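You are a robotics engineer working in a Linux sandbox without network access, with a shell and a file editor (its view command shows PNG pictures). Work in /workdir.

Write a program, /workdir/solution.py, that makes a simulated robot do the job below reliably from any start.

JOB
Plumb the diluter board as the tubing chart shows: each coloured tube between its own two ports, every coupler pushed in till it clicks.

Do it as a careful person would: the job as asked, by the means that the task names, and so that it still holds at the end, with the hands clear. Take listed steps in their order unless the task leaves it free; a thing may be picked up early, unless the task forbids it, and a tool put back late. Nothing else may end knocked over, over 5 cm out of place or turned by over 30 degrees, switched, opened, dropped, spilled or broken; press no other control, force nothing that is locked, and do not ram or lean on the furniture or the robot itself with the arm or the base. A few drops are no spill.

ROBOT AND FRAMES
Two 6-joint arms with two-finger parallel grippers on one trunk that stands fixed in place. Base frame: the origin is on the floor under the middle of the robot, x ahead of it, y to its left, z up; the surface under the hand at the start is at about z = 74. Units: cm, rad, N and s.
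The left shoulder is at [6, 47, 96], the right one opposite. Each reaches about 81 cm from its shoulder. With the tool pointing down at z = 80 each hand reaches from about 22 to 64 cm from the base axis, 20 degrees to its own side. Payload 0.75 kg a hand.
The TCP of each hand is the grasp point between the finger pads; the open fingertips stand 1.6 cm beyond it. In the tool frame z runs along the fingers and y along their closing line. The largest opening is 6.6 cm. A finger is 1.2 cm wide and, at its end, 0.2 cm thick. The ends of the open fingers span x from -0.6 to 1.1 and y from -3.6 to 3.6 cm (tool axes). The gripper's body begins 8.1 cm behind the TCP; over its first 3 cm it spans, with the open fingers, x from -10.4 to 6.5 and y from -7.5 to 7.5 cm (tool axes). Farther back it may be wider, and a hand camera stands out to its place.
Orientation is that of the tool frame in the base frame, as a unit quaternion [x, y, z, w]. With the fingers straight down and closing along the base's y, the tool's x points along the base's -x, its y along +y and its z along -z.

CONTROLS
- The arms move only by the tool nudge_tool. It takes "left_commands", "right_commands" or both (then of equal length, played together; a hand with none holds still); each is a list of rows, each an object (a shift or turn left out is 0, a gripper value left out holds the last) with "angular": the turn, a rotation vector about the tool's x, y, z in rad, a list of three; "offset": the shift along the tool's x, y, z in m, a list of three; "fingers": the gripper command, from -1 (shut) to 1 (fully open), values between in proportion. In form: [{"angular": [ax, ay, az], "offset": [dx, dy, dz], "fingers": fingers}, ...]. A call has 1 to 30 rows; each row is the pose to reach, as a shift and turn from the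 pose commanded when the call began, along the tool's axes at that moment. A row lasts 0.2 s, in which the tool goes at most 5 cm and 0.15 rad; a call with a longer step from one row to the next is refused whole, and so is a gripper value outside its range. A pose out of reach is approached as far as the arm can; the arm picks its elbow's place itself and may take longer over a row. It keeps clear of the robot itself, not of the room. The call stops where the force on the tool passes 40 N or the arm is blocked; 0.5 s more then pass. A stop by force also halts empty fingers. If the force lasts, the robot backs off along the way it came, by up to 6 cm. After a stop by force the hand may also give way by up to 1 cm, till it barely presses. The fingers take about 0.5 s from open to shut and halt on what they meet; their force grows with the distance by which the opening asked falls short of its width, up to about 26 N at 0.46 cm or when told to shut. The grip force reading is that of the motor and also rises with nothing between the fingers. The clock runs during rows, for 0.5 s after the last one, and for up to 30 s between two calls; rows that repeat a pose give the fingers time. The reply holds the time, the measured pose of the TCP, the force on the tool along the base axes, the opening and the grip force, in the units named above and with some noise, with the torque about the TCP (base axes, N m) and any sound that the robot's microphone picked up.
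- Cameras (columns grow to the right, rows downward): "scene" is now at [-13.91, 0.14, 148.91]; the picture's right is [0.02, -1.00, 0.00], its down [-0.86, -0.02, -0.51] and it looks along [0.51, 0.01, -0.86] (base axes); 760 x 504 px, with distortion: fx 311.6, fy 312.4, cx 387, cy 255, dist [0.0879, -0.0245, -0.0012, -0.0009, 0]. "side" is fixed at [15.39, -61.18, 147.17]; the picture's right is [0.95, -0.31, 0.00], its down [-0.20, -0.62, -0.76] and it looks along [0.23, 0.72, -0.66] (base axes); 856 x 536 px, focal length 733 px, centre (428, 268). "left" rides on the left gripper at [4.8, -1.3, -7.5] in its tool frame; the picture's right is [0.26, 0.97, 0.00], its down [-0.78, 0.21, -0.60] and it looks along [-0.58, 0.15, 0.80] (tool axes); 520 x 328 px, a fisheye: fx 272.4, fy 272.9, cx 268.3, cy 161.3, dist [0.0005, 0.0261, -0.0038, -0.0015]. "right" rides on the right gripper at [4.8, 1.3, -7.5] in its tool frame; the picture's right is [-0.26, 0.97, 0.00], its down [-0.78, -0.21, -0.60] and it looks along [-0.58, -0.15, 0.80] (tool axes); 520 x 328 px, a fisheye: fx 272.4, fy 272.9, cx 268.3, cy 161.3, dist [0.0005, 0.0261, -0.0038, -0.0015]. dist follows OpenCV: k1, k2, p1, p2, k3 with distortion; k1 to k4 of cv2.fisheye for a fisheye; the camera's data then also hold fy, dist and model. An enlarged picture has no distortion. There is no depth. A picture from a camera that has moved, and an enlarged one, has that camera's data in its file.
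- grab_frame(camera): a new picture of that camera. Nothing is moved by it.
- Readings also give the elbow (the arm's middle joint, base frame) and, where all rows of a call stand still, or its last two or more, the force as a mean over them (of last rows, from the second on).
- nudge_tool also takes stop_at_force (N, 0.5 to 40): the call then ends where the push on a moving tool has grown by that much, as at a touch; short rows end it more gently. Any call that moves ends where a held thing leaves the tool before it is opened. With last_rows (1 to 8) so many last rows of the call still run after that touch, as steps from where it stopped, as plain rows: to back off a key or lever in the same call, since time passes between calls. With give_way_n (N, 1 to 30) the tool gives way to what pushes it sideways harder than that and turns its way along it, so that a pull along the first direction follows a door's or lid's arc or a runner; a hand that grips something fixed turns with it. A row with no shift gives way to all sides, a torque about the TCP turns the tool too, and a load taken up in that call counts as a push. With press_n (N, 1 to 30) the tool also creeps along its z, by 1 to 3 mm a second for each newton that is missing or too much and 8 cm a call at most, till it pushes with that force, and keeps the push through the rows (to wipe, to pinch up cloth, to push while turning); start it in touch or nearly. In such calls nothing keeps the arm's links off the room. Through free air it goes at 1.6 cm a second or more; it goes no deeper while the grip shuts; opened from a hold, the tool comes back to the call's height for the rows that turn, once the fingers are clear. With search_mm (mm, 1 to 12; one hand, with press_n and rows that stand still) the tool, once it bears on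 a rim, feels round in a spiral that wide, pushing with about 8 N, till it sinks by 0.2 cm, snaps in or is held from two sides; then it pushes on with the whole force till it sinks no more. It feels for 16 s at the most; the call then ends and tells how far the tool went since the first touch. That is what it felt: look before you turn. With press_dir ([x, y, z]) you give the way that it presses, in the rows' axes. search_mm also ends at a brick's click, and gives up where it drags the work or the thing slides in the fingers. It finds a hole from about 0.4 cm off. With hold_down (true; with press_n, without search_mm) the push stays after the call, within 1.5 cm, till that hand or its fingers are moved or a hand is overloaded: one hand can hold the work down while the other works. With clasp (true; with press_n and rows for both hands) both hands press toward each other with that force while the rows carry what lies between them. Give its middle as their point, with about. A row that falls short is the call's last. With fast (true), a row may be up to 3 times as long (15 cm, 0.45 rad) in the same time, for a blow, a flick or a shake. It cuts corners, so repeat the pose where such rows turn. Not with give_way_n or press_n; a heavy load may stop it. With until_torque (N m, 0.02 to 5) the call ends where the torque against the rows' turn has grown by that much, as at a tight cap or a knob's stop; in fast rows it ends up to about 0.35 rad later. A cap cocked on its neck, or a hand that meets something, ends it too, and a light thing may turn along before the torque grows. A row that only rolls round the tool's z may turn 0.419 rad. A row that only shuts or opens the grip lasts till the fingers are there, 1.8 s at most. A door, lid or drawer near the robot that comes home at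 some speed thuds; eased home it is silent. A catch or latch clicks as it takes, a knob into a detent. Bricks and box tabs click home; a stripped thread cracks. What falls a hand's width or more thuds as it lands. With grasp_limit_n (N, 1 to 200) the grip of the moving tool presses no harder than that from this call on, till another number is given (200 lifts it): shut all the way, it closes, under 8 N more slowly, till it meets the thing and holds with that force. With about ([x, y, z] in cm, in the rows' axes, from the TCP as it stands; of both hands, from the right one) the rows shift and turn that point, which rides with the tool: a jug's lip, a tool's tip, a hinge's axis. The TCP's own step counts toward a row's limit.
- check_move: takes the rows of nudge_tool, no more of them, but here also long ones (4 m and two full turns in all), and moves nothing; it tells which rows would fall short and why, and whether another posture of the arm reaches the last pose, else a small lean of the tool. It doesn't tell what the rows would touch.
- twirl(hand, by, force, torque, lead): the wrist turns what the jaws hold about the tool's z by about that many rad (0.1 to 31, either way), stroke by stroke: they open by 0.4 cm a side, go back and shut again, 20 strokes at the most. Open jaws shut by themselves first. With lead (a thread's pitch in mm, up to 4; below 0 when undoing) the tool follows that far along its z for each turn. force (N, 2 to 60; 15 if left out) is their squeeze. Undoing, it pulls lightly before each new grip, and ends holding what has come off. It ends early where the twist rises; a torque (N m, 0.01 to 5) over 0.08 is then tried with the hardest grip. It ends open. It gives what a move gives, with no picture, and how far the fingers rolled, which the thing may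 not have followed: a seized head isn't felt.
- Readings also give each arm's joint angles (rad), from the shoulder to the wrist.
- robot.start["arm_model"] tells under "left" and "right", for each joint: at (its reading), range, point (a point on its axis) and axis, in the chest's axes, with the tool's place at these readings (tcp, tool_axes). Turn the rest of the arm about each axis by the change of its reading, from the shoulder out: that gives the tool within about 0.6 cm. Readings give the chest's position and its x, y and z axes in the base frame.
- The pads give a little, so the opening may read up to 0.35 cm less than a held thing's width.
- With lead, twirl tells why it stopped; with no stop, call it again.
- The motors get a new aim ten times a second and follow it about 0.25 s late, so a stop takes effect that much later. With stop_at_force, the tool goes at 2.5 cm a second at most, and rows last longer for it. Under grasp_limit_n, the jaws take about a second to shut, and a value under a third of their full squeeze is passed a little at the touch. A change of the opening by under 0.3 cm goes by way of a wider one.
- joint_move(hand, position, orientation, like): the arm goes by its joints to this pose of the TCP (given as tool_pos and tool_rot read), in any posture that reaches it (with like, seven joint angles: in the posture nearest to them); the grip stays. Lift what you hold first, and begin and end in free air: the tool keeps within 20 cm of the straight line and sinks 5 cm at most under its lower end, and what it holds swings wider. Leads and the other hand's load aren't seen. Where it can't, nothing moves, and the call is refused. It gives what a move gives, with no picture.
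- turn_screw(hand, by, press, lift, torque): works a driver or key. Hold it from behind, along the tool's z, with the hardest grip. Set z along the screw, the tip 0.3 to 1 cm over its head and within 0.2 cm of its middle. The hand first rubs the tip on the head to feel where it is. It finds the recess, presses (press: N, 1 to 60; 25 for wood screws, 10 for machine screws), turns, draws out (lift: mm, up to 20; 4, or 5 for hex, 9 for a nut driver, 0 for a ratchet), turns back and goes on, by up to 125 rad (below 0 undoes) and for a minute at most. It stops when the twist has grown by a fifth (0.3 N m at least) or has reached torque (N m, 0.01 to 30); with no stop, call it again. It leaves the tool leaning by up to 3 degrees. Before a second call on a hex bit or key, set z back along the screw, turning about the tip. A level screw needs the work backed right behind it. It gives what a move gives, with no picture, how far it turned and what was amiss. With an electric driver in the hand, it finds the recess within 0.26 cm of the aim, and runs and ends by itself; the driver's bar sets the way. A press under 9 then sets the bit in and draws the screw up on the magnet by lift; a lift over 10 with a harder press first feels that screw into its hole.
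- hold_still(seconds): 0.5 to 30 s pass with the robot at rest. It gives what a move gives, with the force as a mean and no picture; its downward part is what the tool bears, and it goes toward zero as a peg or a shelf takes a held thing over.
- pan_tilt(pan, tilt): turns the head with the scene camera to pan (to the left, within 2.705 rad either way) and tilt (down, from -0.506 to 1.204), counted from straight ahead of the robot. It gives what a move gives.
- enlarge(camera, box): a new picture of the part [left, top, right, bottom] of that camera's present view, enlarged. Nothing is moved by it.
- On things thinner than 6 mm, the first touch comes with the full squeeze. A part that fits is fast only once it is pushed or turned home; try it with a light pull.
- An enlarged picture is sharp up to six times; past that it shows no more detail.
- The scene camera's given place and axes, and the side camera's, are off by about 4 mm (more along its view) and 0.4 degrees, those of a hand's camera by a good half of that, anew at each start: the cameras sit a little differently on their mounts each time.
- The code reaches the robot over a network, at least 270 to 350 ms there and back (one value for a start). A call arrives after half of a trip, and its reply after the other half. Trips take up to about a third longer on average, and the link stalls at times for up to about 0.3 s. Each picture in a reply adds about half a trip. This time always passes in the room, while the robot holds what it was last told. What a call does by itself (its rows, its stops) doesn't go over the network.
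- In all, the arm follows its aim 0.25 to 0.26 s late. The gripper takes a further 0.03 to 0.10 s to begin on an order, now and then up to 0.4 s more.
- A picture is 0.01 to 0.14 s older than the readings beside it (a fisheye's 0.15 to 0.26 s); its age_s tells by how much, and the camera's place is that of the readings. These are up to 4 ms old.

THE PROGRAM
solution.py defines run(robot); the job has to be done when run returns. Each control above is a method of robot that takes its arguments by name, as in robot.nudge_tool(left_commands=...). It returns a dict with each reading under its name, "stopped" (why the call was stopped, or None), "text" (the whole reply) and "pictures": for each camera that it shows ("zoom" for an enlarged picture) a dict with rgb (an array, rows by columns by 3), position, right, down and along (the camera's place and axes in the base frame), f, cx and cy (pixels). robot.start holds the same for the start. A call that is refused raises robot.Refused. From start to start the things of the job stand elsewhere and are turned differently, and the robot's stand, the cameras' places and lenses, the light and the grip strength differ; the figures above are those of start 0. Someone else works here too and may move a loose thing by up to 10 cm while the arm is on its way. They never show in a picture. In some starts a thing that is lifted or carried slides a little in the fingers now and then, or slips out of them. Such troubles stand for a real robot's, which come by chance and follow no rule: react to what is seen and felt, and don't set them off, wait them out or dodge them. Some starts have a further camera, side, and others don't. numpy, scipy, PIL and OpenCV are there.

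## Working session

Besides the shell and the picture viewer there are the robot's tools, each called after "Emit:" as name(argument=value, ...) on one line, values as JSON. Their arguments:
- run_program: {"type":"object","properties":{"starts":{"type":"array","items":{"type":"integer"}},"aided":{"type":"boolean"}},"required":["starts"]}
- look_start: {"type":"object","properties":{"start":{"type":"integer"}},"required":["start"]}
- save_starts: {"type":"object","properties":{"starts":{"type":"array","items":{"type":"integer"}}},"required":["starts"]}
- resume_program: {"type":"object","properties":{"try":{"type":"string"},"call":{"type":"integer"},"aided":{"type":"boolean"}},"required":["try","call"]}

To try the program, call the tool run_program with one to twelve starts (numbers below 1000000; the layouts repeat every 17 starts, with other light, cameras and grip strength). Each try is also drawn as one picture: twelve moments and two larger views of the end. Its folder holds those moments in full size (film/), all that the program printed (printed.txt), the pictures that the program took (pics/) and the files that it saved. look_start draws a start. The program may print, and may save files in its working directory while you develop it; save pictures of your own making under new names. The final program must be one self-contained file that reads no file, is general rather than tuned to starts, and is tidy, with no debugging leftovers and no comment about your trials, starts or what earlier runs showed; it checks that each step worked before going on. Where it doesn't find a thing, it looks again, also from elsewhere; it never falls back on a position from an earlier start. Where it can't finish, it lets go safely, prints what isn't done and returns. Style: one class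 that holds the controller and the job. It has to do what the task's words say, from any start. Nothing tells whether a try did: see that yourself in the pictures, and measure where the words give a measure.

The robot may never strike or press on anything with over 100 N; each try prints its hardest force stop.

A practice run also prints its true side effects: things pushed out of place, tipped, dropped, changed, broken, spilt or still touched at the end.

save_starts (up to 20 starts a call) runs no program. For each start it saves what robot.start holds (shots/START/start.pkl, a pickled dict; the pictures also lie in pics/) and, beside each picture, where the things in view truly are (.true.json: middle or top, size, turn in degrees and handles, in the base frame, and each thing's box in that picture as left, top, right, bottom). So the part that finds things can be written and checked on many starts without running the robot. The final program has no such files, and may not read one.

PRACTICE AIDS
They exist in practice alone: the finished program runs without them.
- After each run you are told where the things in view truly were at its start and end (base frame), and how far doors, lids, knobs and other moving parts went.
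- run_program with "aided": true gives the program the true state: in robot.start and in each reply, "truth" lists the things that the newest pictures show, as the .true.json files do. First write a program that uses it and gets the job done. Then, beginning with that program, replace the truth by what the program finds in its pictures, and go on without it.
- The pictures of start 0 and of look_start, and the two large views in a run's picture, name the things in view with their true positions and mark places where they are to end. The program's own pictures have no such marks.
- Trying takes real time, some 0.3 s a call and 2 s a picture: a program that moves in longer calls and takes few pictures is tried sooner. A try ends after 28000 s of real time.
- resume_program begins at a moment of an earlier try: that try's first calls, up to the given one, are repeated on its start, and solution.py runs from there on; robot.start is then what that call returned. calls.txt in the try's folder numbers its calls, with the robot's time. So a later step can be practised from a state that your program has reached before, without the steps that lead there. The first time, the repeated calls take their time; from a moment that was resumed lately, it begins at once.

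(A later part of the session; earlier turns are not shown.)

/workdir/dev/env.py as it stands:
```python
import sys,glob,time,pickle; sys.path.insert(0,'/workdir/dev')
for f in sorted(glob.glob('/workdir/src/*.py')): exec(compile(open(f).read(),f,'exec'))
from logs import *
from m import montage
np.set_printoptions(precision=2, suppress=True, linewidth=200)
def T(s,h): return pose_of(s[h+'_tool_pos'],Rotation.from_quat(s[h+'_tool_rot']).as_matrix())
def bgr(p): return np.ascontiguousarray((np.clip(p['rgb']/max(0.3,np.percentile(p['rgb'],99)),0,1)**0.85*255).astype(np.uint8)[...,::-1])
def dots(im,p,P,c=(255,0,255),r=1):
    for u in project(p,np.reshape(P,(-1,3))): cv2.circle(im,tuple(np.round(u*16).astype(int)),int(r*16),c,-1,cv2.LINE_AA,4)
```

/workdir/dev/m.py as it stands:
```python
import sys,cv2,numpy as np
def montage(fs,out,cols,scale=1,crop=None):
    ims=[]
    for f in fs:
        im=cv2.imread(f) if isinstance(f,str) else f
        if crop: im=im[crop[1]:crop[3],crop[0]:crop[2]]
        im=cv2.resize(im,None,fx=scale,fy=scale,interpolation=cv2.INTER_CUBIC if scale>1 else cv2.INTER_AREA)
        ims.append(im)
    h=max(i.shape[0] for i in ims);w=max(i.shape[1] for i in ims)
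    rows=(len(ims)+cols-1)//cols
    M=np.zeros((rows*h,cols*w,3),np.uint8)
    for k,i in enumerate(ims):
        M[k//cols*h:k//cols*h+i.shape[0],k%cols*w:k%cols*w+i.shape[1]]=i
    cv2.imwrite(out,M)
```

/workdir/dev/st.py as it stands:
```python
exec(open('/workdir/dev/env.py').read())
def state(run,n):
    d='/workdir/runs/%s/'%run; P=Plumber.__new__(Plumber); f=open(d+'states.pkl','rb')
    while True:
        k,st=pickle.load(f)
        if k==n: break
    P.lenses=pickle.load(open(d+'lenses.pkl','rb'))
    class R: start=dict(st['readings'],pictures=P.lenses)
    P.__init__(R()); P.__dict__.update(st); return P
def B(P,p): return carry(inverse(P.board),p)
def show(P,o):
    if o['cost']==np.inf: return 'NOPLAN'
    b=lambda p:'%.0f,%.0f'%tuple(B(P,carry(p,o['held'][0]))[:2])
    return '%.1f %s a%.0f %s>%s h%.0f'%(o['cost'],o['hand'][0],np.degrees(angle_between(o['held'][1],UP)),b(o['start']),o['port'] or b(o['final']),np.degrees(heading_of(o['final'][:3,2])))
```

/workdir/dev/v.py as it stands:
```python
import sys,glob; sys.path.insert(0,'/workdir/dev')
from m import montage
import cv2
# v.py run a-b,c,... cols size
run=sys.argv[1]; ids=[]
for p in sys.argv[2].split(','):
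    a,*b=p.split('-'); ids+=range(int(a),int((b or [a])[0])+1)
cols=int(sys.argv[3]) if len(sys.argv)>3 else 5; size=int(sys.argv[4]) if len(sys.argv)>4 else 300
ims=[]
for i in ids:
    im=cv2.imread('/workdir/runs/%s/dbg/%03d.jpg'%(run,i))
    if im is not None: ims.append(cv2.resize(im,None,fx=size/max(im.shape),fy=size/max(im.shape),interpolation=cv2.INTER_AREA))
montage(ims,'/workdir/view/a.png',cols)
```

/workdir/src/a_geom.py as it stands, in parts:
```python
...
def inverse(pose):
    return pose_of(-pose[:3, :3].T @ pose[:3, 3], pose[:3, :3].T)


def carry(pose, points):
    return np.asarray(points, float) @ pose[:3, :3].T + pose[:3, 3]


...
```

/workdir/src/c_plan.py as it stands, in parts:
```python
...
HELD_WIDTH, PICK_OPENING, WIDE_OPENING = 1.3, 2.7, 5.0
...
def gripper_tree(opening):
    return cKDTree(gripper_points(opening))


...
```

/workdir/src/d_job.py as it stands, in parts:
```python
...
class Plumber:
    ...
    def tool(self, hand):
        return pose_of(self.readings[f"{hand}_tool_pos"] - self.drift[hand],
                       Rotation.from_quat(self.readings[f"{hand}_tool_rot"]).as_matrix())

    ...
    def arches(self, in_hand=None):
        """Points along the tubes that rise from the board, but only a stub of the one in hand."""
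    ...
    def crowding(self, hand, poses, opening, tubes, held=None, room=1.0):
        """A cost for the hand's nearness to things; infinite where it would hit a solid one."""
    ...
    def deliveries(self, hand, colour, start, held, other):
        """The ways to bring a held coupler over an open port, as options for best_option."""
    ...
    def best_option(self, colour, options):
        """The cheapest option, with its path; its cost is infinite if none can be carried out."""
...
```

```bash
cd /workdir; python dev/s.py 016_start7 239 270 | cut -c1-200; python dev/v.py 016_start7 37,41,42,43,51,52 3 520; ls runs/016_start7/film; cat > dev/q2.py <<'E'
exec(open('/workdir/dev/st.py').read())
P=state('016_start7',115)
hand='right'; col='blue'
P.held=P.held
o=P.best_option(col,P.deliveries(hand,col,P.tool(hand),P.held,np.array([39.63,1.67,74.74])))
print(show(P,o)); tubes=P.arches(col)
for pose in o['path'][::2]+[o['final']]:
    near=gripper_tree(HELD_WIDTH).query(carry(inverse(pose),tubes))[0]
    print(B(P,pose[:3,3]),pose[:3,2],'%.1f'%P.crowding(hand,[pose],HELD_WIDTH,tubes),'%.1f'%P.crowding(hand,[pose],HELD_WIDTH,[]),near.round(1))
print(B(P,tubes))
E
python dev/q2.py
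```

```text
===== 016_start7
239.9 #115 grip r 0 -> 1.28 32.80
239.9 #115 < pick True 
239.9 #115 > deliver right blue [39.63 1.67 74.74]
249.5 #117 drive r 39 to [51.61 5.16 84.20] err [1.13 -2.43 -2.22] dq (-32, 18, 15, 28, 25, -80) w 1.25 F (-20, -28, 4) 
249.5 #117 > plug right blue filter in
249.5 #117 > find_port right blue filter in
249.5 #118 fit_coupler pic42 blue at [53.57 3.09 80.47] d [0.08 0.04 -0.06] ax [-0.00 -0.06 -1.00] deg 1.35 m 0.76 0.95
249.5 #118 fit_port pic42 d [-0.76 1.43 -0.33] n [-0.05 0.08 1.00]
249.5 #118 SIGHT tip-port(fwd,left,up) [-2.23 -4.50 0.22] tilt [-2.06 2.01] held [0.54 0.00 1.67] a50.7 y0.5 
249.5 #118 < find_port ([53.18 7.93 77.77], [-0.05 0.08 1.00]) 
249.5 #118 > line_up right blue filter in [53.18 7.93 77.77] [-0.05 0.08 1.00]
251.5 #119 !! stopped in row 3 (right hand): the force on the tool passed its limit at 42 N (the readings are from after the stop) 
251.5 #119 drive r 10 to [52.13 7.83 82.52] err [1.06 -4.89 -0.50] dq (-63, -145, 288, -53, -100, -32) w 1.25 F (-5, -4, 6) STOPPED
251.5 #119 < line_up None 
251.5 #119 < plug False 
251.5 #119 < deliver False 
251.5 #119 > put_down right blue [39.63 1.67 74.74]
251.5 #119 < put_down None 
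251.5 #119 > let_go right
252.7 #120 grip r 2.70 -> 2.46 0.00
254.3 #121 drive r 4 to [50.79 1.01 85.25] err [0.35 -0.42 -0.66] dq (-12, 6, 11, -1, -23, 52) w 2.66 F (8, 7, -4) 
254.3 #121 < let_go None 
255.8 #122 !! stopped in row 4 (right hand): the force on the tool passed its limit at 40 N (the readings are from after the stop) 
255.8 #122 drive r 25 to [28.00 -45.00 102.00] err [23.32 44.91 -17.36] dq (803, 1215, -899, -825, -944, 871) w 4.66 F (-1, -2, 0) STOPPED
257.5 #123 drive r 4 to [51.32 -0.09 88.64] err [-0.23 -0.62 -3.36] dq (-4, 47, 4, 8, 3, 10) w 4.62 F (4, 4, -12) 
259.0 #124 !! stopped in row 4 (right hand): the force on the tool passed its limit at 40 N (the readings are from after the stop) 
259.0 #124 drive r 25 to [28.00 -45.00 102.00] err [23.07 44.10 -16.74] dq (797, 1194, -911, -708, -879, 768) w 4.95 F (-3, -4, 0) STOPPED
261.1 #125 drive r 4 to [51.07 -0.90 89.26] err [-0.22 -0.65 -2.69] dq (-4, 35, 7, 9, 8, -19) w 4.95 F (0, -1, -10) 
262.7 #126 !! stopped in row 4 (right hand): the force on the tool passed its limit at 40 N (the readings are from after the stop) 
262.7 #126 drive r 24 to [28.00 -45.00 102.00] err [22.89 43.07 -15.52] dq (790, 1168, -930, -611, -790, 629) w 4.97 F (-2, -3, -2) STOPPED
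264.4 #127 drive r 4 to [50.89 -1.93 90.48] err [-0.07 -0.32 -1.55] dq (-4, 18, 10, 2, -6, 0) w 4.95 F (0, 1, -7) 
264.4 #127 < advance None 
264.4 #128 seen blue pic43 [39.99 15.42 74.74] [-0.88 0.47 -0.00] true-seen [1.41 0.68 0.56]
264.4 #128 seen red pic43 [33.01 -22.32 74.74] [-0.00 -1.00 -0.00] true-seen [1.49 0.32 -0.04]
264.4 #128 seen red pic43 [34.20 2.36 74.74] [0.06 1.00 -0.00] true-seen [1.60 0.64 -0.04]
264.4 #128 seen yellow pic43 [36.29 -1.09 74.74] [0.23 -0.97 -0.00] true-seen [1.61 0.59 -0.04]
264.4 #128 seen yellow pic43 [30.07 22.82 74.74] [-0.20 0.98 -0.00] true-seen [1.63 0.98 -0.04]
264.4 #128 seen black pic43 [22.95 -19.65 74.74] [-0.08 -1.00 -0.00] true-seen [1.55 0.45 -0.04]
264.4 #128 seen black pic43 [23.30 17.99 74.74] [0.07 1.00 -0.00] true-seen [1.60 0.81 -0.04]
264.4 #128 > search blue
00_0s.png
01_56s.png
02_144s.png
03_231s.png
04_372s.png
05_578s.png
06_901s.png
07_1115s.png
08_1379s.png
09_1706s.png
10_2341s.png
11_2676s.png
24.7 r a52 -11,-28>filter in h30
[-11.34 -26.27  77.25] [-0.02 -0.68 -0.73] 0.0 0.0 [13.6 13.6 13.6 13.4 12.8 12.3 11.6 11.  10.5  9.9  9.4  8.9  8.4  7.9  7.5  7.1  6.8  6.7  6.8  7.   7.5  8.   8.1  7.3  6.9]
[-11.34 -26.27  79.27] [-0.02 -0.68 -0.73] 0.0 0.0 [14.  13.7 13.5 13.4 13.5 12.8 12.2 11.6 11.  10.4  9.8  9.3  8.8  8.4  8.   7.8  7.7  7.7  7.9  8.2  8.6  7.8  7.2  6.8  6.8]
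[-10.5  -24.4   79.53] [-0.02 -0.67 -0.74] 0.0 0.0 [12.2 11.8 11.6 11.5 11.5 11.5 11.  10.4  9.7  9.2  8.6  8.1  7.6  7.2  6.8  6.5  6.3  6.3  6.6  7.   6.8  5.9  5.2  4.8  4.9]
[ -9.57 -22.62  79.93] [-0.06 -0.59 -0.81] 0.0 0.0 [11.3 10.7 10.3 10.1  9.9  9.9  9.8  9.2  8.6  8.1  7.6  7.1  6.7  6.4  6.3  6.2  6.2  5.8  5.1  4.3  3.5  2.8  2.5  3.   3.8]
[ -8.65 -20.86  80.31] [-0.09 -0.49 -0.86] 0.5 0.0 [9.6 9.3 9.  8.7 8.3 8.  7.8 7.4 7.1 6.8 6.5 6.1 5.7 5.2 4.7 4.2 3.6 3.  2.1 1.2 0.7 1.3 1.9 2.6 3.4]
[ -7.75 -19.12  80.69] [-0.11 -0.39 -0.91] 1.6 0.0 [8.5 7.8 7.4 7.1 6.7 6.3 5.9 5.4 5.  4.6 4.1 3.7 3.2 2.7 2.2 1.8 1.1 0.6 0.8 0.5 0.8 1.2 1.6 2.7 4.1]
[ -6.88 -17.39  81.04] [-0.11 -0.29 -0.95] 1.8 0.0 [8.2 7.2 6.4 5.8 5.3 4.9 4.5 4.  3.5 3.1 2.5 2.  1.5 1.1 1.1 1.3 0.9 0.9 0.7 0.9 0.4 1.5 2.8 4.2 5.8]
[ -6.03 -15.67  81.39] [-0.1  -0.19 -0.98] 1.0 0.0 [8.8 7.5 6.4 5.4 4.5 3.8 3.3 2.9 2.4 2.  1.6 1.2 1.  1.1 1.4 1.4 1.4 0.9 1.  1.8 2.5 3.6 4.8 6.2 7.7]
[ -5.2  -13.96  81.72] [-0.07 -0.09 -0.99] 2.7 0.0 [9.9 8.4 7.1 5.9 4.9 3.9 3.1 2.3 1.6 1.  0.6 0.6 0.7 0.4 0.6 0.4 0.7 1.5 2.2 3.  4.1 5.2 6.5 7.7 8.3]
[ -4.39 -12.25  82.03] [-0.03  0.01 -1.  ] 0.4 0.0 [9.4 8.8 8.2 6.9 5.7 4.6 3.7 2.8 2.  1.5 1.3 1.2 1.1 1.4 1.5 1.9 2.4 2.8 3.5 4.4 5.3 5.6 5.9 6.4 6.8]
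[ -3.62 -10.54  82.33] [ 0.03  0.1  -0.99] 0.0 0.0 [8.2 7.7 7.3 6.8 6.4 5.6 4.7 3.9 3.2 2.8 2.5 2.1 2.1 2.1 2.2 2.6 3.1 3.7 3.8 3.8 4.  4.2 4.5 4.9 5.3]
[-2.86 -8.82 82.61] [ 0.1   0.19 -0.98] 0.0 0.0 [6.9 6.5 6.2 5.8 5.4 5.1 4.9 4.5 3.9 3.4 3.1 2.8 2.8 2.9 2.9 2.7 2.8 2.7 2.4 2.5 2.5 2.7 3.1 3.4 3.8]
[-2.13 -7.09 82.86] [ 0.18  0.26 -0.95] 0.5 0.0 [5.7 5.5 5.1 4.8 4.5 4.2 3.9 3.7 3.5 3.3 2.9 2.7 2.4 2.2 2.2 1.8 1.5 1.5 1.1 0.9 1.2 1.6 2.  2.5 2.9]
[-1.41 -5.34 83.11] [ 0.26  0.31 -0.91] 2.0 0.0 [5.  4.7 4.4 4.  3.7 3.3 3.  2.7 2.5 2.4 2.1 1.9 1.7 1.7 1.5 0.9 0.6 0.3 1.  0.8 0.9 1.  1.5 1.8 2.4]
[-0.71 -3.57 83.33] [ 0.35  0.36 -0.87] 3.4 0.0 [5.  4.7 4.2 3.8 3.4 2.9 2.5 2.1 1.7 1.5 1.3 1.2 0.8 0.5 0.8 1.3 1.4 1.4 0.7 0.6 0.9 0.4 0.8 1.9 3. ]
[-0.03 -1.79 83.53] [ 0.44  0.39 -0.81] 2.9 0.0 [5.6 5.2 4.8 4.3 3.8 3.2 2.7 2.2 1.7 1.1 0.5 0.4 0.8 1.  0.9 1.1 1.2 1.1 1.4 1.4 0.9 0.7 1.8 2.8 4.1]
[ 0.65  0.02 83.72] [ 0.54  0.4  -0.74] 3.0 0.0 [6.4 6.  5.5 5.1 4.7 4.1 3.5 3.  2.4 1.9 1.3 1.  0.9 0.6 0.5 0.6 0.8 0.6 1.  1.  0.7 1.4 2.5 3.6 4.7]
[ 1.32  1.85 83.89] [ 0.63  0.4  -0.67] 4.6 0.0 [7.4 6.9 6.6 6.  5.1 4.2 3.4 2.6 2.1 1.4 0.8 0.6 0.7 0.7 0.5 0.8 0.8 0.6 0.1 0.6 0.3 0.5 1.2 2.1 3.3]
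[ 2.05  3.72 84.08] [ 0.68  0.39 -0.62] 2.8 0.0 [8.4 7.4 6.4 5.5 4.6 3.8 2.9 2.2 1.5 0.8 0.4 0.8 1.1 1.1 1.2 1.2 1.2 1.1 0.7 0.5 1.3 1.5 1.3 1.4 2.7]
[ 4.03  5.55 80.25] [ 0.68  0.39 -0.62] 1.8 1.5 [4.6 3.8 3.2 2.8 2.5 2.2 2.  1.7 1.5 1.7 2.  2.4 2.9 3.2 3.1 2.7 2.3 2.1 1.7 1.3 1.6 1.4 1.4 1.8 1.8]
[[ 4.8  -6.   80.95]
 [ 4.75 -5.99 82.51]
 [ 4.62 -5.96 83.93]
 [ 4.4  -5.91 85.22]
 [ 4.12 -5.85 86.37]
 [ 3.77 -5.78 87.38]
 [ 3.36 -5.69 88.26]
 [ 2.91 -5.59 89.01]
 [ 2.41 -5.48 89.62]
 [ 1.89 -5.37 90.09]
 [ 1.34 -5.25 90.43]
 [ 0.77 -5.12 90.63]
 [ 0.2  -5.   90.7 ]
 [-0.37 -4.88 90.63]
 [-0.94 -4.75 90.43]
 [-1.49 -4.63 90.09]
 [-2.01 -4.52 89.62]
 [-2.51 -4.41 89.01]
 [-2.96 -4.31 88.26]
 [-3.37 -4.22 87.38]
 [-3.72 -4.15 86.37]
 [-4.   -4.09 85.22]
 [-4.22 -4.04 83.93]
 [-4.35 -4.01 82.51]
 [-4.4  -4.   80.95]]
```

View /workdir/view/a.png

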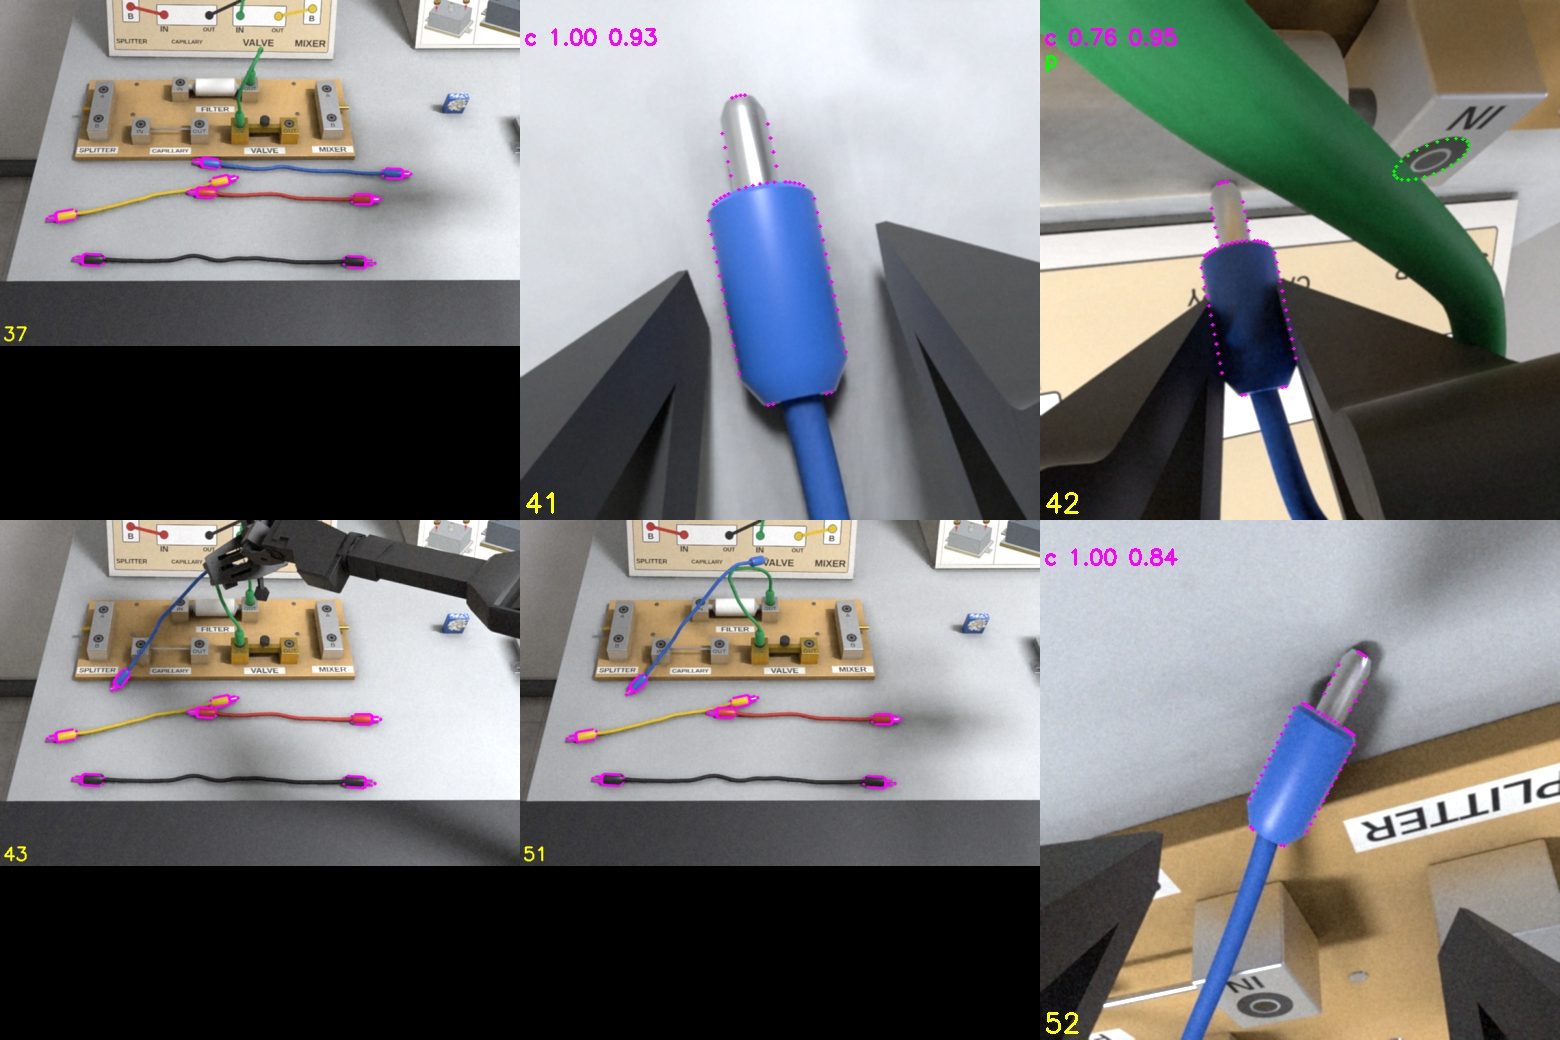

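```bash
cd /workdir; python dev/s.py 016_start7 433 765 '^(>|<|!!|seen black|SIGHT|grip|fit_)' | cut -c1-190
```

```text
===== 016_start7
433.1 #191 < search None 
433.1 #191 > advance blue NOPLAN
433.1 #191 > approach blue NOPLAN
433.1 #191 < approach None 
433.1 #191 < advance None 
433.1 #192 seen black pic68 [22.94 -19.66 74.74] [-0.06 -1.00 -0.00] true-seen [1.56 0.46 -0.04]
433.1 #192 seen black pic68 [23.32 17.98 74.74] [0.06 1.00 -0.00] true-seen [1.58 0.82 -0.04]
433.1 #192 > advance black PLAN 4.4 r a52 -26,-20>mixer A h80
433.1 #192 > approach black PLAN 4.4 r a52 -26,-20>mixer A h80
441.1 #194 fit_coupler pic69 black at [23.91 -19.27 76.20] d [0.96 0.39 1.46] ax [0.05 -1.00 0.01] deg 6.25 m 0.90 0.77
441.1 #194 < approach (PLAN 4.4 r a52 -26,-20>mixer A h80, ([23.91 -19.27 76.20], [0.05 -1.00 0.01])) 
441.1 #194 > pick right black PLAN 4.4 r a52 -26,-20>mixer A h80 ([23.91 -19.27 76.20], [0.05 -1.00 0.01])
446.4 #197 fit_coupler pic70 black at [23.78 -19.12 76.09] d [-0.13 0.15 -0.10] ax [0.02 -0.99 -0.11] deg 6.73 m 0.95 0.70
455.7 #202 fit_coupler pic71 black at [23.57 -19.29 75.97] d [-0.21 -0.17 -0.12] ax [0.04 -1.00 -0.04] deg 4.14 m 0.93 0.71
464.6 #207 fit_coupler pic72 black at [23.59 -19.18 75.98] d [0.02 0.11 0.01] ax [0.04 -1.00 -0.03] deg 0.59 m 0.94 0.71
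473.6 #212 fit_coupler pic73 black at [23.56 -19.17 75.87] d [-0.03 0.00 -0.11] ax [0.05 -1.00 -0.01] deg 0.79 m 0.94 0.70
475.6 #213 grip r 0 -> 0.00 25.90
475.6 #213 < pick False 
475.6 #213 > let_go right
476.8 #214 grip r 2.70 -> 2.71 0.00
478.6 #215 < let_go None 
484.3 #216 < advance None 
484.3 #217 seen black pic74 [22.94 -19.65 74.74] [-0.08 -1.00 -0.00] true-seen [1.56 0.45 -0.04]
484.3 #217 seen black pic74 [23.31 18.00 74.74] [0.07 1.00 -0.00] true-seen [1.59 0.80 -0.04]
484.3 #217 > advance black PLAN 6.9 r a52 -26,-20>mixer A h80
484.3 #217 > approach black PLAN 6.9 r a52 -26,-20>mixer A h80
492.3 #219 fit_coupler pic75 black at [23.88 -19.33 76.19] d [0.94 0.32 1.45] ax [0.05 -1.00 0.01] deg 7.46 m 0.90 0.77
492.3 #219 < approach (PLAN 6.9 r a52 -26,-20>mixer A h80, ([23.88 -19.33 76.19], [0.05 -1.00 0.01])) 
492.3 #219 > pick right black PLAN 6.9 r a52 -26,-20>mixer A h80 ([23.88 -19.33 76.19], [0.05 -1.00 0.01])
497.6 #222 fit_coupler pic76 black at [23.80 -19.13 76.18] d [-0.08 0.20 -0.01] ax [0.01 -0.99 -0.11] deg 7.24 m 0.94 0.68
506.9 #227 fit_coupler pic77 black at [23.60 -19.33 75.99] d [-0.20 -0.20 -0.19] ax [0.03 -1.00 -0.05] deg 3.87 m 0.92 0.75
515.8 #232 fit_coupler pic78 black at [23.57 -19.19 75.89] d [-0.03 0.14 -0.10] ax [0.01 -0.99 -0.14] deg 5.26 m 0.93 0.66
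524.8 #237 fit_coupler pic79 black at [23.51 -19.36 75.89] d [-0.06 -0.17 0.00] ax [0.03 -1.00 -0.05] deg 5.42 m 0.93 0.75
526.7 #238 grip r 0 -> 0.00 25.70
526.7 #238 < pick False 
526.7 #238 > let_go right
527.9 #239 grip r 2.70 -> 2.71 0.10
529.7 #240 < let_go None 
535.2 #241 < advance None 
535.2 #242 seen black pic80 [22.92 -19.64 74.74] [-0.10 -1.00 -0.00] true-seen [1.58 0.44 -0.04]
535.2 #242 seen black pic80 [23.31 18.00 74.74] [0.07 1.00 -0.00] true-seen [1.59 0.80 -0.04]
535.2 #242 > advance black PLAN 6.8 l a90 -26,18>-15,18 h73
535.2 #242 > approach black PLAN 6.8 l a90 -26,18>-15,18 h73
547.5 #244 fit_coupler pic81 black at [22.93 18.13 74.45] d [-0.38 0.13 -0.29] ax [0.06 0.97 0.25] deg 14.51 m 0.73 0.73
557.1 #246 fit_coupler pic82 black at [22.90 18.77 75.54] d [-0.03 0.64 0.68] ax [0.09 0.97 0.22] deg 2.60 m 0.63 0.64
557.1 #246 < approach (PLAN 5.8 l a115 -26,18>-15,18 h-107, ([22.90 18.77 75.54], [0.09 0.97 0.22])) 
557.1 #246 > pick left black PLAN 5.8 l a115 -26,18>-15,18 h-107 ([22.90 18.77 75.54], [0.09 0.97 0.22])
560.3 #248 fit_coupler pic83 black at [22.71 18.61 75.23] d [-0.18 -0.16 -0.31] ax [0.10 0.98 0.18] deg 1.90 m 0.68 0.62
565.3 #251 fit_coupler pic84 black at [22.55 18.20 74.50] d [-0.16 -0.41 -0.73] ax [0.08 1.00 -0.05] deg 13.43 m 0.72 0.66
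572.7 #255 fit_coupler pic85 black at [22.41 18.11 74.76] d [-0.14 -0.09 0.25] ax [0.09 1.00 0.03] deg 4.26 m 0.55 0.70
577.5 #258 fit_coupler pic86 black at [22.49 18.13 74.74] d [0.08 0.03 -0.02] ax [0.09 1.00 0.04] deg 0.85 m 0.67 0.77
579.6 #259 grip l 0 -> 1.32 33.00
579.6 #259 < pick True 
579.6 #259 > put_down left black [22.92 -19.64 74.74]
586.9 #260 < put_down None 
586.9 #260 > let_go left
588.0 #261 grip l 2.70 -> 2.71 0.00
589.9 #262 < let_go None 
598.2 #264 < advance None 
598.2 #265 seen black pic87 [22.84 -17.01 74.74] [-0.30 -0.95 -0.00] true-seen [1.46 0.31 -0.04]
598.2 #265 seen black pic87 [35.07 18.28 74.74] [0.24 0.97 -0.00] true-seen [1.83 0.92 -0.04]
598.2 #265 > advance black PLAN 2.7 r a52 -26,-18>mixer A h70
598.2 #265 > approach black PLAN 2.7 r a52 -26,-18>mixer A h70
606.5 #267 fit_coupler pic88 black at [23.69 -16.72 75.88] d [0.84 0.29 1.14] ax [-0.27 -0.96 -0.10] deg 5.70 m 0.92 0.73
606.5 #267 < approach (PLAN 2.7 r a52 -26,-18>mixer A h70, ([23.69 -16.72 75.88], [-0.27 -0.96 -0.10])) 
606.5 #267 > pick right black PLAN 2.7 r a52 -26,-18>mixer A h70 ([23.69 -16.72 75.88], [-0.27 -0.96 -0.10])
614.0 #271 fit_coupler pic89 black at [23.42 -16.87 75.28] d [-0.26 -0.15 -0.61] ax [-0.27 -0.96 -0.12] deg 1.26 m 0.92 0.80
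623.4 #276 fit_coupler pic90 black at [23.22 -16.78 75.17] d [-0.21 0.10 -0.11] ax [-0.26 -0.96 -0.13] deg 0.66 m 0.93 0.73
632.3 #281 fit_coupler pic91 black at [23.19 -16.95 74.67] d [-0.03 -0.17 -0.50] ax [-0.29 -0.95 0.08] deg 11.89 m 0.91 0.89
641.5 #286 fit_coupler pic92 black at [23.29 -16.88 74.77] d [0.10 0.07 0.10] ax [-0.30 -0.95 0.08] deg 0.40 m 0.88 0.91
643.5 #287 grip r 0 -> 1.28 33.40
643.5 #287 < pick True 
643.5 #287 > deliver right black [35.07 18.28 74.74]
649.4 #288 > plug right black mixer A
649.4 #288 > find_port right black mixer A
649.4 #289 fit_coupler pic93 black at [51.82 -19.50 84.51] d [-0.01 -0.13 0.04] ax [0.04 0.05 -1.00] deg 1.31 m 0.86 0.91
649.4 #289 fit_port pic93 NONE
649.4 #289 SIGHT held [0.84 -0.04 2.32] a53.0 y-1.2 
651.6 #291 fit_coupler pic94 black at [51.43 -20.11 86.19] d [0.00 0.01 -0.00] ax [0.06 0.09 -0.99] deg 0.16 m 0.86 0.98
651.6 #291 fit_port pic94 NONE
651.6 #291 SIGHT held [0.83 -0.04 2.33] a53.0 y-1.1 
653.8 #293 fit_coupler pic95 black at [50.45 -18.99 88.26] d [0.01 0.03 -0.01] ax [0.08 0.13 -0.99] deg 0.25 m 0.86 1.00
653.8 #293 fit_port pic95 NONE
653.8 #293 SIGHT held [0.82 -0.04 2.36] a53.2 y-1.0 
656.1 #295 fit_coupler pic96 black at [52.51 -19.58 90.04] d [-0.01 -0.01 0.00] ax [0.10 0.18 -0.98] deg 0.22 m 0.86 0.89
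656.1 #295 fit_port pic96 NONE
656.1 #295 SIGHT held [0.83 -0.04 2.34] a53.1 y-0.8 
656.1 #295 < find_port None 
656.1 #295 < plug False 
656.1 #295 < deliver False 
656.1 #295 > put_down right black [35.07 18.28 74.74]
668.0 #297 < put_down None 
668.0 #297 > let_go right
669.2 #298 grip r 2.70 -> 2.66 0.00
671.0 #299 < let_go None 
676.8 #300 < advance None 
676.8 #301 seen black pic97 [26.30 -16.66 74.74] [-0.44 -0.90 -0.00] true-seen [1.70 0.46 -0.04]
676.8 #301 seen black pic97 [29.36 20.41 74.74] [0.04 1.00 -0.00] true-seen [1.74 0.89 -0.04]
676.8 #301 > advance black PLAN 6.1 r a52 -23,-17>mixer A h100
676.8 #301 > approach black PLAN 6.1 r a52 -23,-17>mixer A h100
685.1 #303 fit_coupler pic98 black at [27.17 -16.90 74.85] d [0.86 -0.24 0.11] ax [-0.38 -0.92 0.08] deg 6.16 m 0.86 0.96
685.1 #303 < approach (PLAN 6.1 r a52 -23,-17>mixer A h100, ([27.17 -16.90 74.85], [-0.38 -0.92 0.08])) 
685.1 #303 > pick right black PLAN 6.1 r a52 -23,-17>mixer A h100 ([27.17 -16.90 74.85], [-0.38 -0.92 0.08])
694.8 #308 fit_coupler pic99 black at [26.83 -16.60 74.79] d [-0.33 0.30 -0.06] ax [-0.36 -0.93 -0.03] deg 6.63 m 0.87 0.95
704.1 #313 fit_coupler pic100 black at [26.70 -16.53 74.65] d [-0.14 0.07 -0.14] ax [-0.35 -0.93 -0.06] deg 1.38 m 0.91 0.88
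713.0 #318 fit_coupler pic101 black at [26.72 -16.55 74.73] d [0.02 -0.03 0.08] ax [-0.36 -0.93 0.07] deg 7.27 m 0.90 0.88
722.1 #323 fit_coupler pic102 black at [26.74 -16.50 74.74] d [0.02 0.06 0.01] ax [-0.36 -0.93 0.08] deg 0.39 m 0.89 0.89
724.1 #324 grip r 0 -> 1.28 32.70
724.1 #324 < pick True 
724.1 #324 > deliver right black [29.36 20.41 74.74]
732.0 #326 > plug right black mixer A
732.0 #326 > find_port right black mixer A
732.0 #327 fit_coupler pic103 black at [52.86 -19.45 84.54] d [0.06 -0.04 0.02] ax [0.03 0.04 -1.00] deg 0.65 m 0.69 0.73
732.0 #327 fit_port pic103 NONE
732.0 #327 SIGHT held [0.80 -0.05 2.51] a54.6 y-0.1 
734.5 #329 fit_coupler pic104 black at [53.18 -20.25 85.21] d [0.00 0.01 -0.00] ax [0.06 0.07 -1.00] deg 1.15 m 0.68 0.82
734.5 #329 fit_port pic104 NONE
734.5 #329 SIGHT held [0.80 -0.05 2.52] a55.0 y-1.2 
736.9 #331 fit_coupler pic105 black at [52.34 -19.85 87.20] d [-0.00 -0.01 0.00] ax [0.09 0.11 -0.99] deg 0.44 m 0.66 0.89
736.9 #331 fit_port pic105 NONE
736.9 #331 SIGHT held [0.80 -0.05 2.51] a55.2 y-1.6 
739.2 #333 fit_coupler pic106 black at [54.85 -19.23 88.99] d [0.01 -0.00 0.00] ax [0.10 0.16 -0.98] deg 0.26 m 0.70 0.84
739.2 #333 fit_port pic106 NONE
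739.2 #333 SIGHT held [0.80 -0.05 2.50] a55.1 y-1.3 
739.2 #333 < find_port None 
739.2 #333 < plug False 
739.2 #333 < deliver False 
739.2 #333 > put_down right black [29.36 20.41 74.74]
755.9 #335 < put_down None 
755.9 #335 > let_go right
756.9 #336 grip r 2.70 -> 2.66 0.10
758.7 #337 < let_go None 
764.6 #338 < advance None 
764.6 #339 seen black pic107 [34.59 -15.70 74.74] [0.95 -0.31 -0.00] true-seen [1.51 0.30 0.06]
764.6 #339 seen black pic107 [21.30 -11.67 74.74] [-0.98 0.21 -0.00] true-seen [14.80 -3.73 0.06]
764.6 #339 > advance black PLAN 10.4 r a52 -28,-12>capillary out h10
764.6 #339 > approach black PLAN 10.4 r a52 -28,-12>capillary out h10
```

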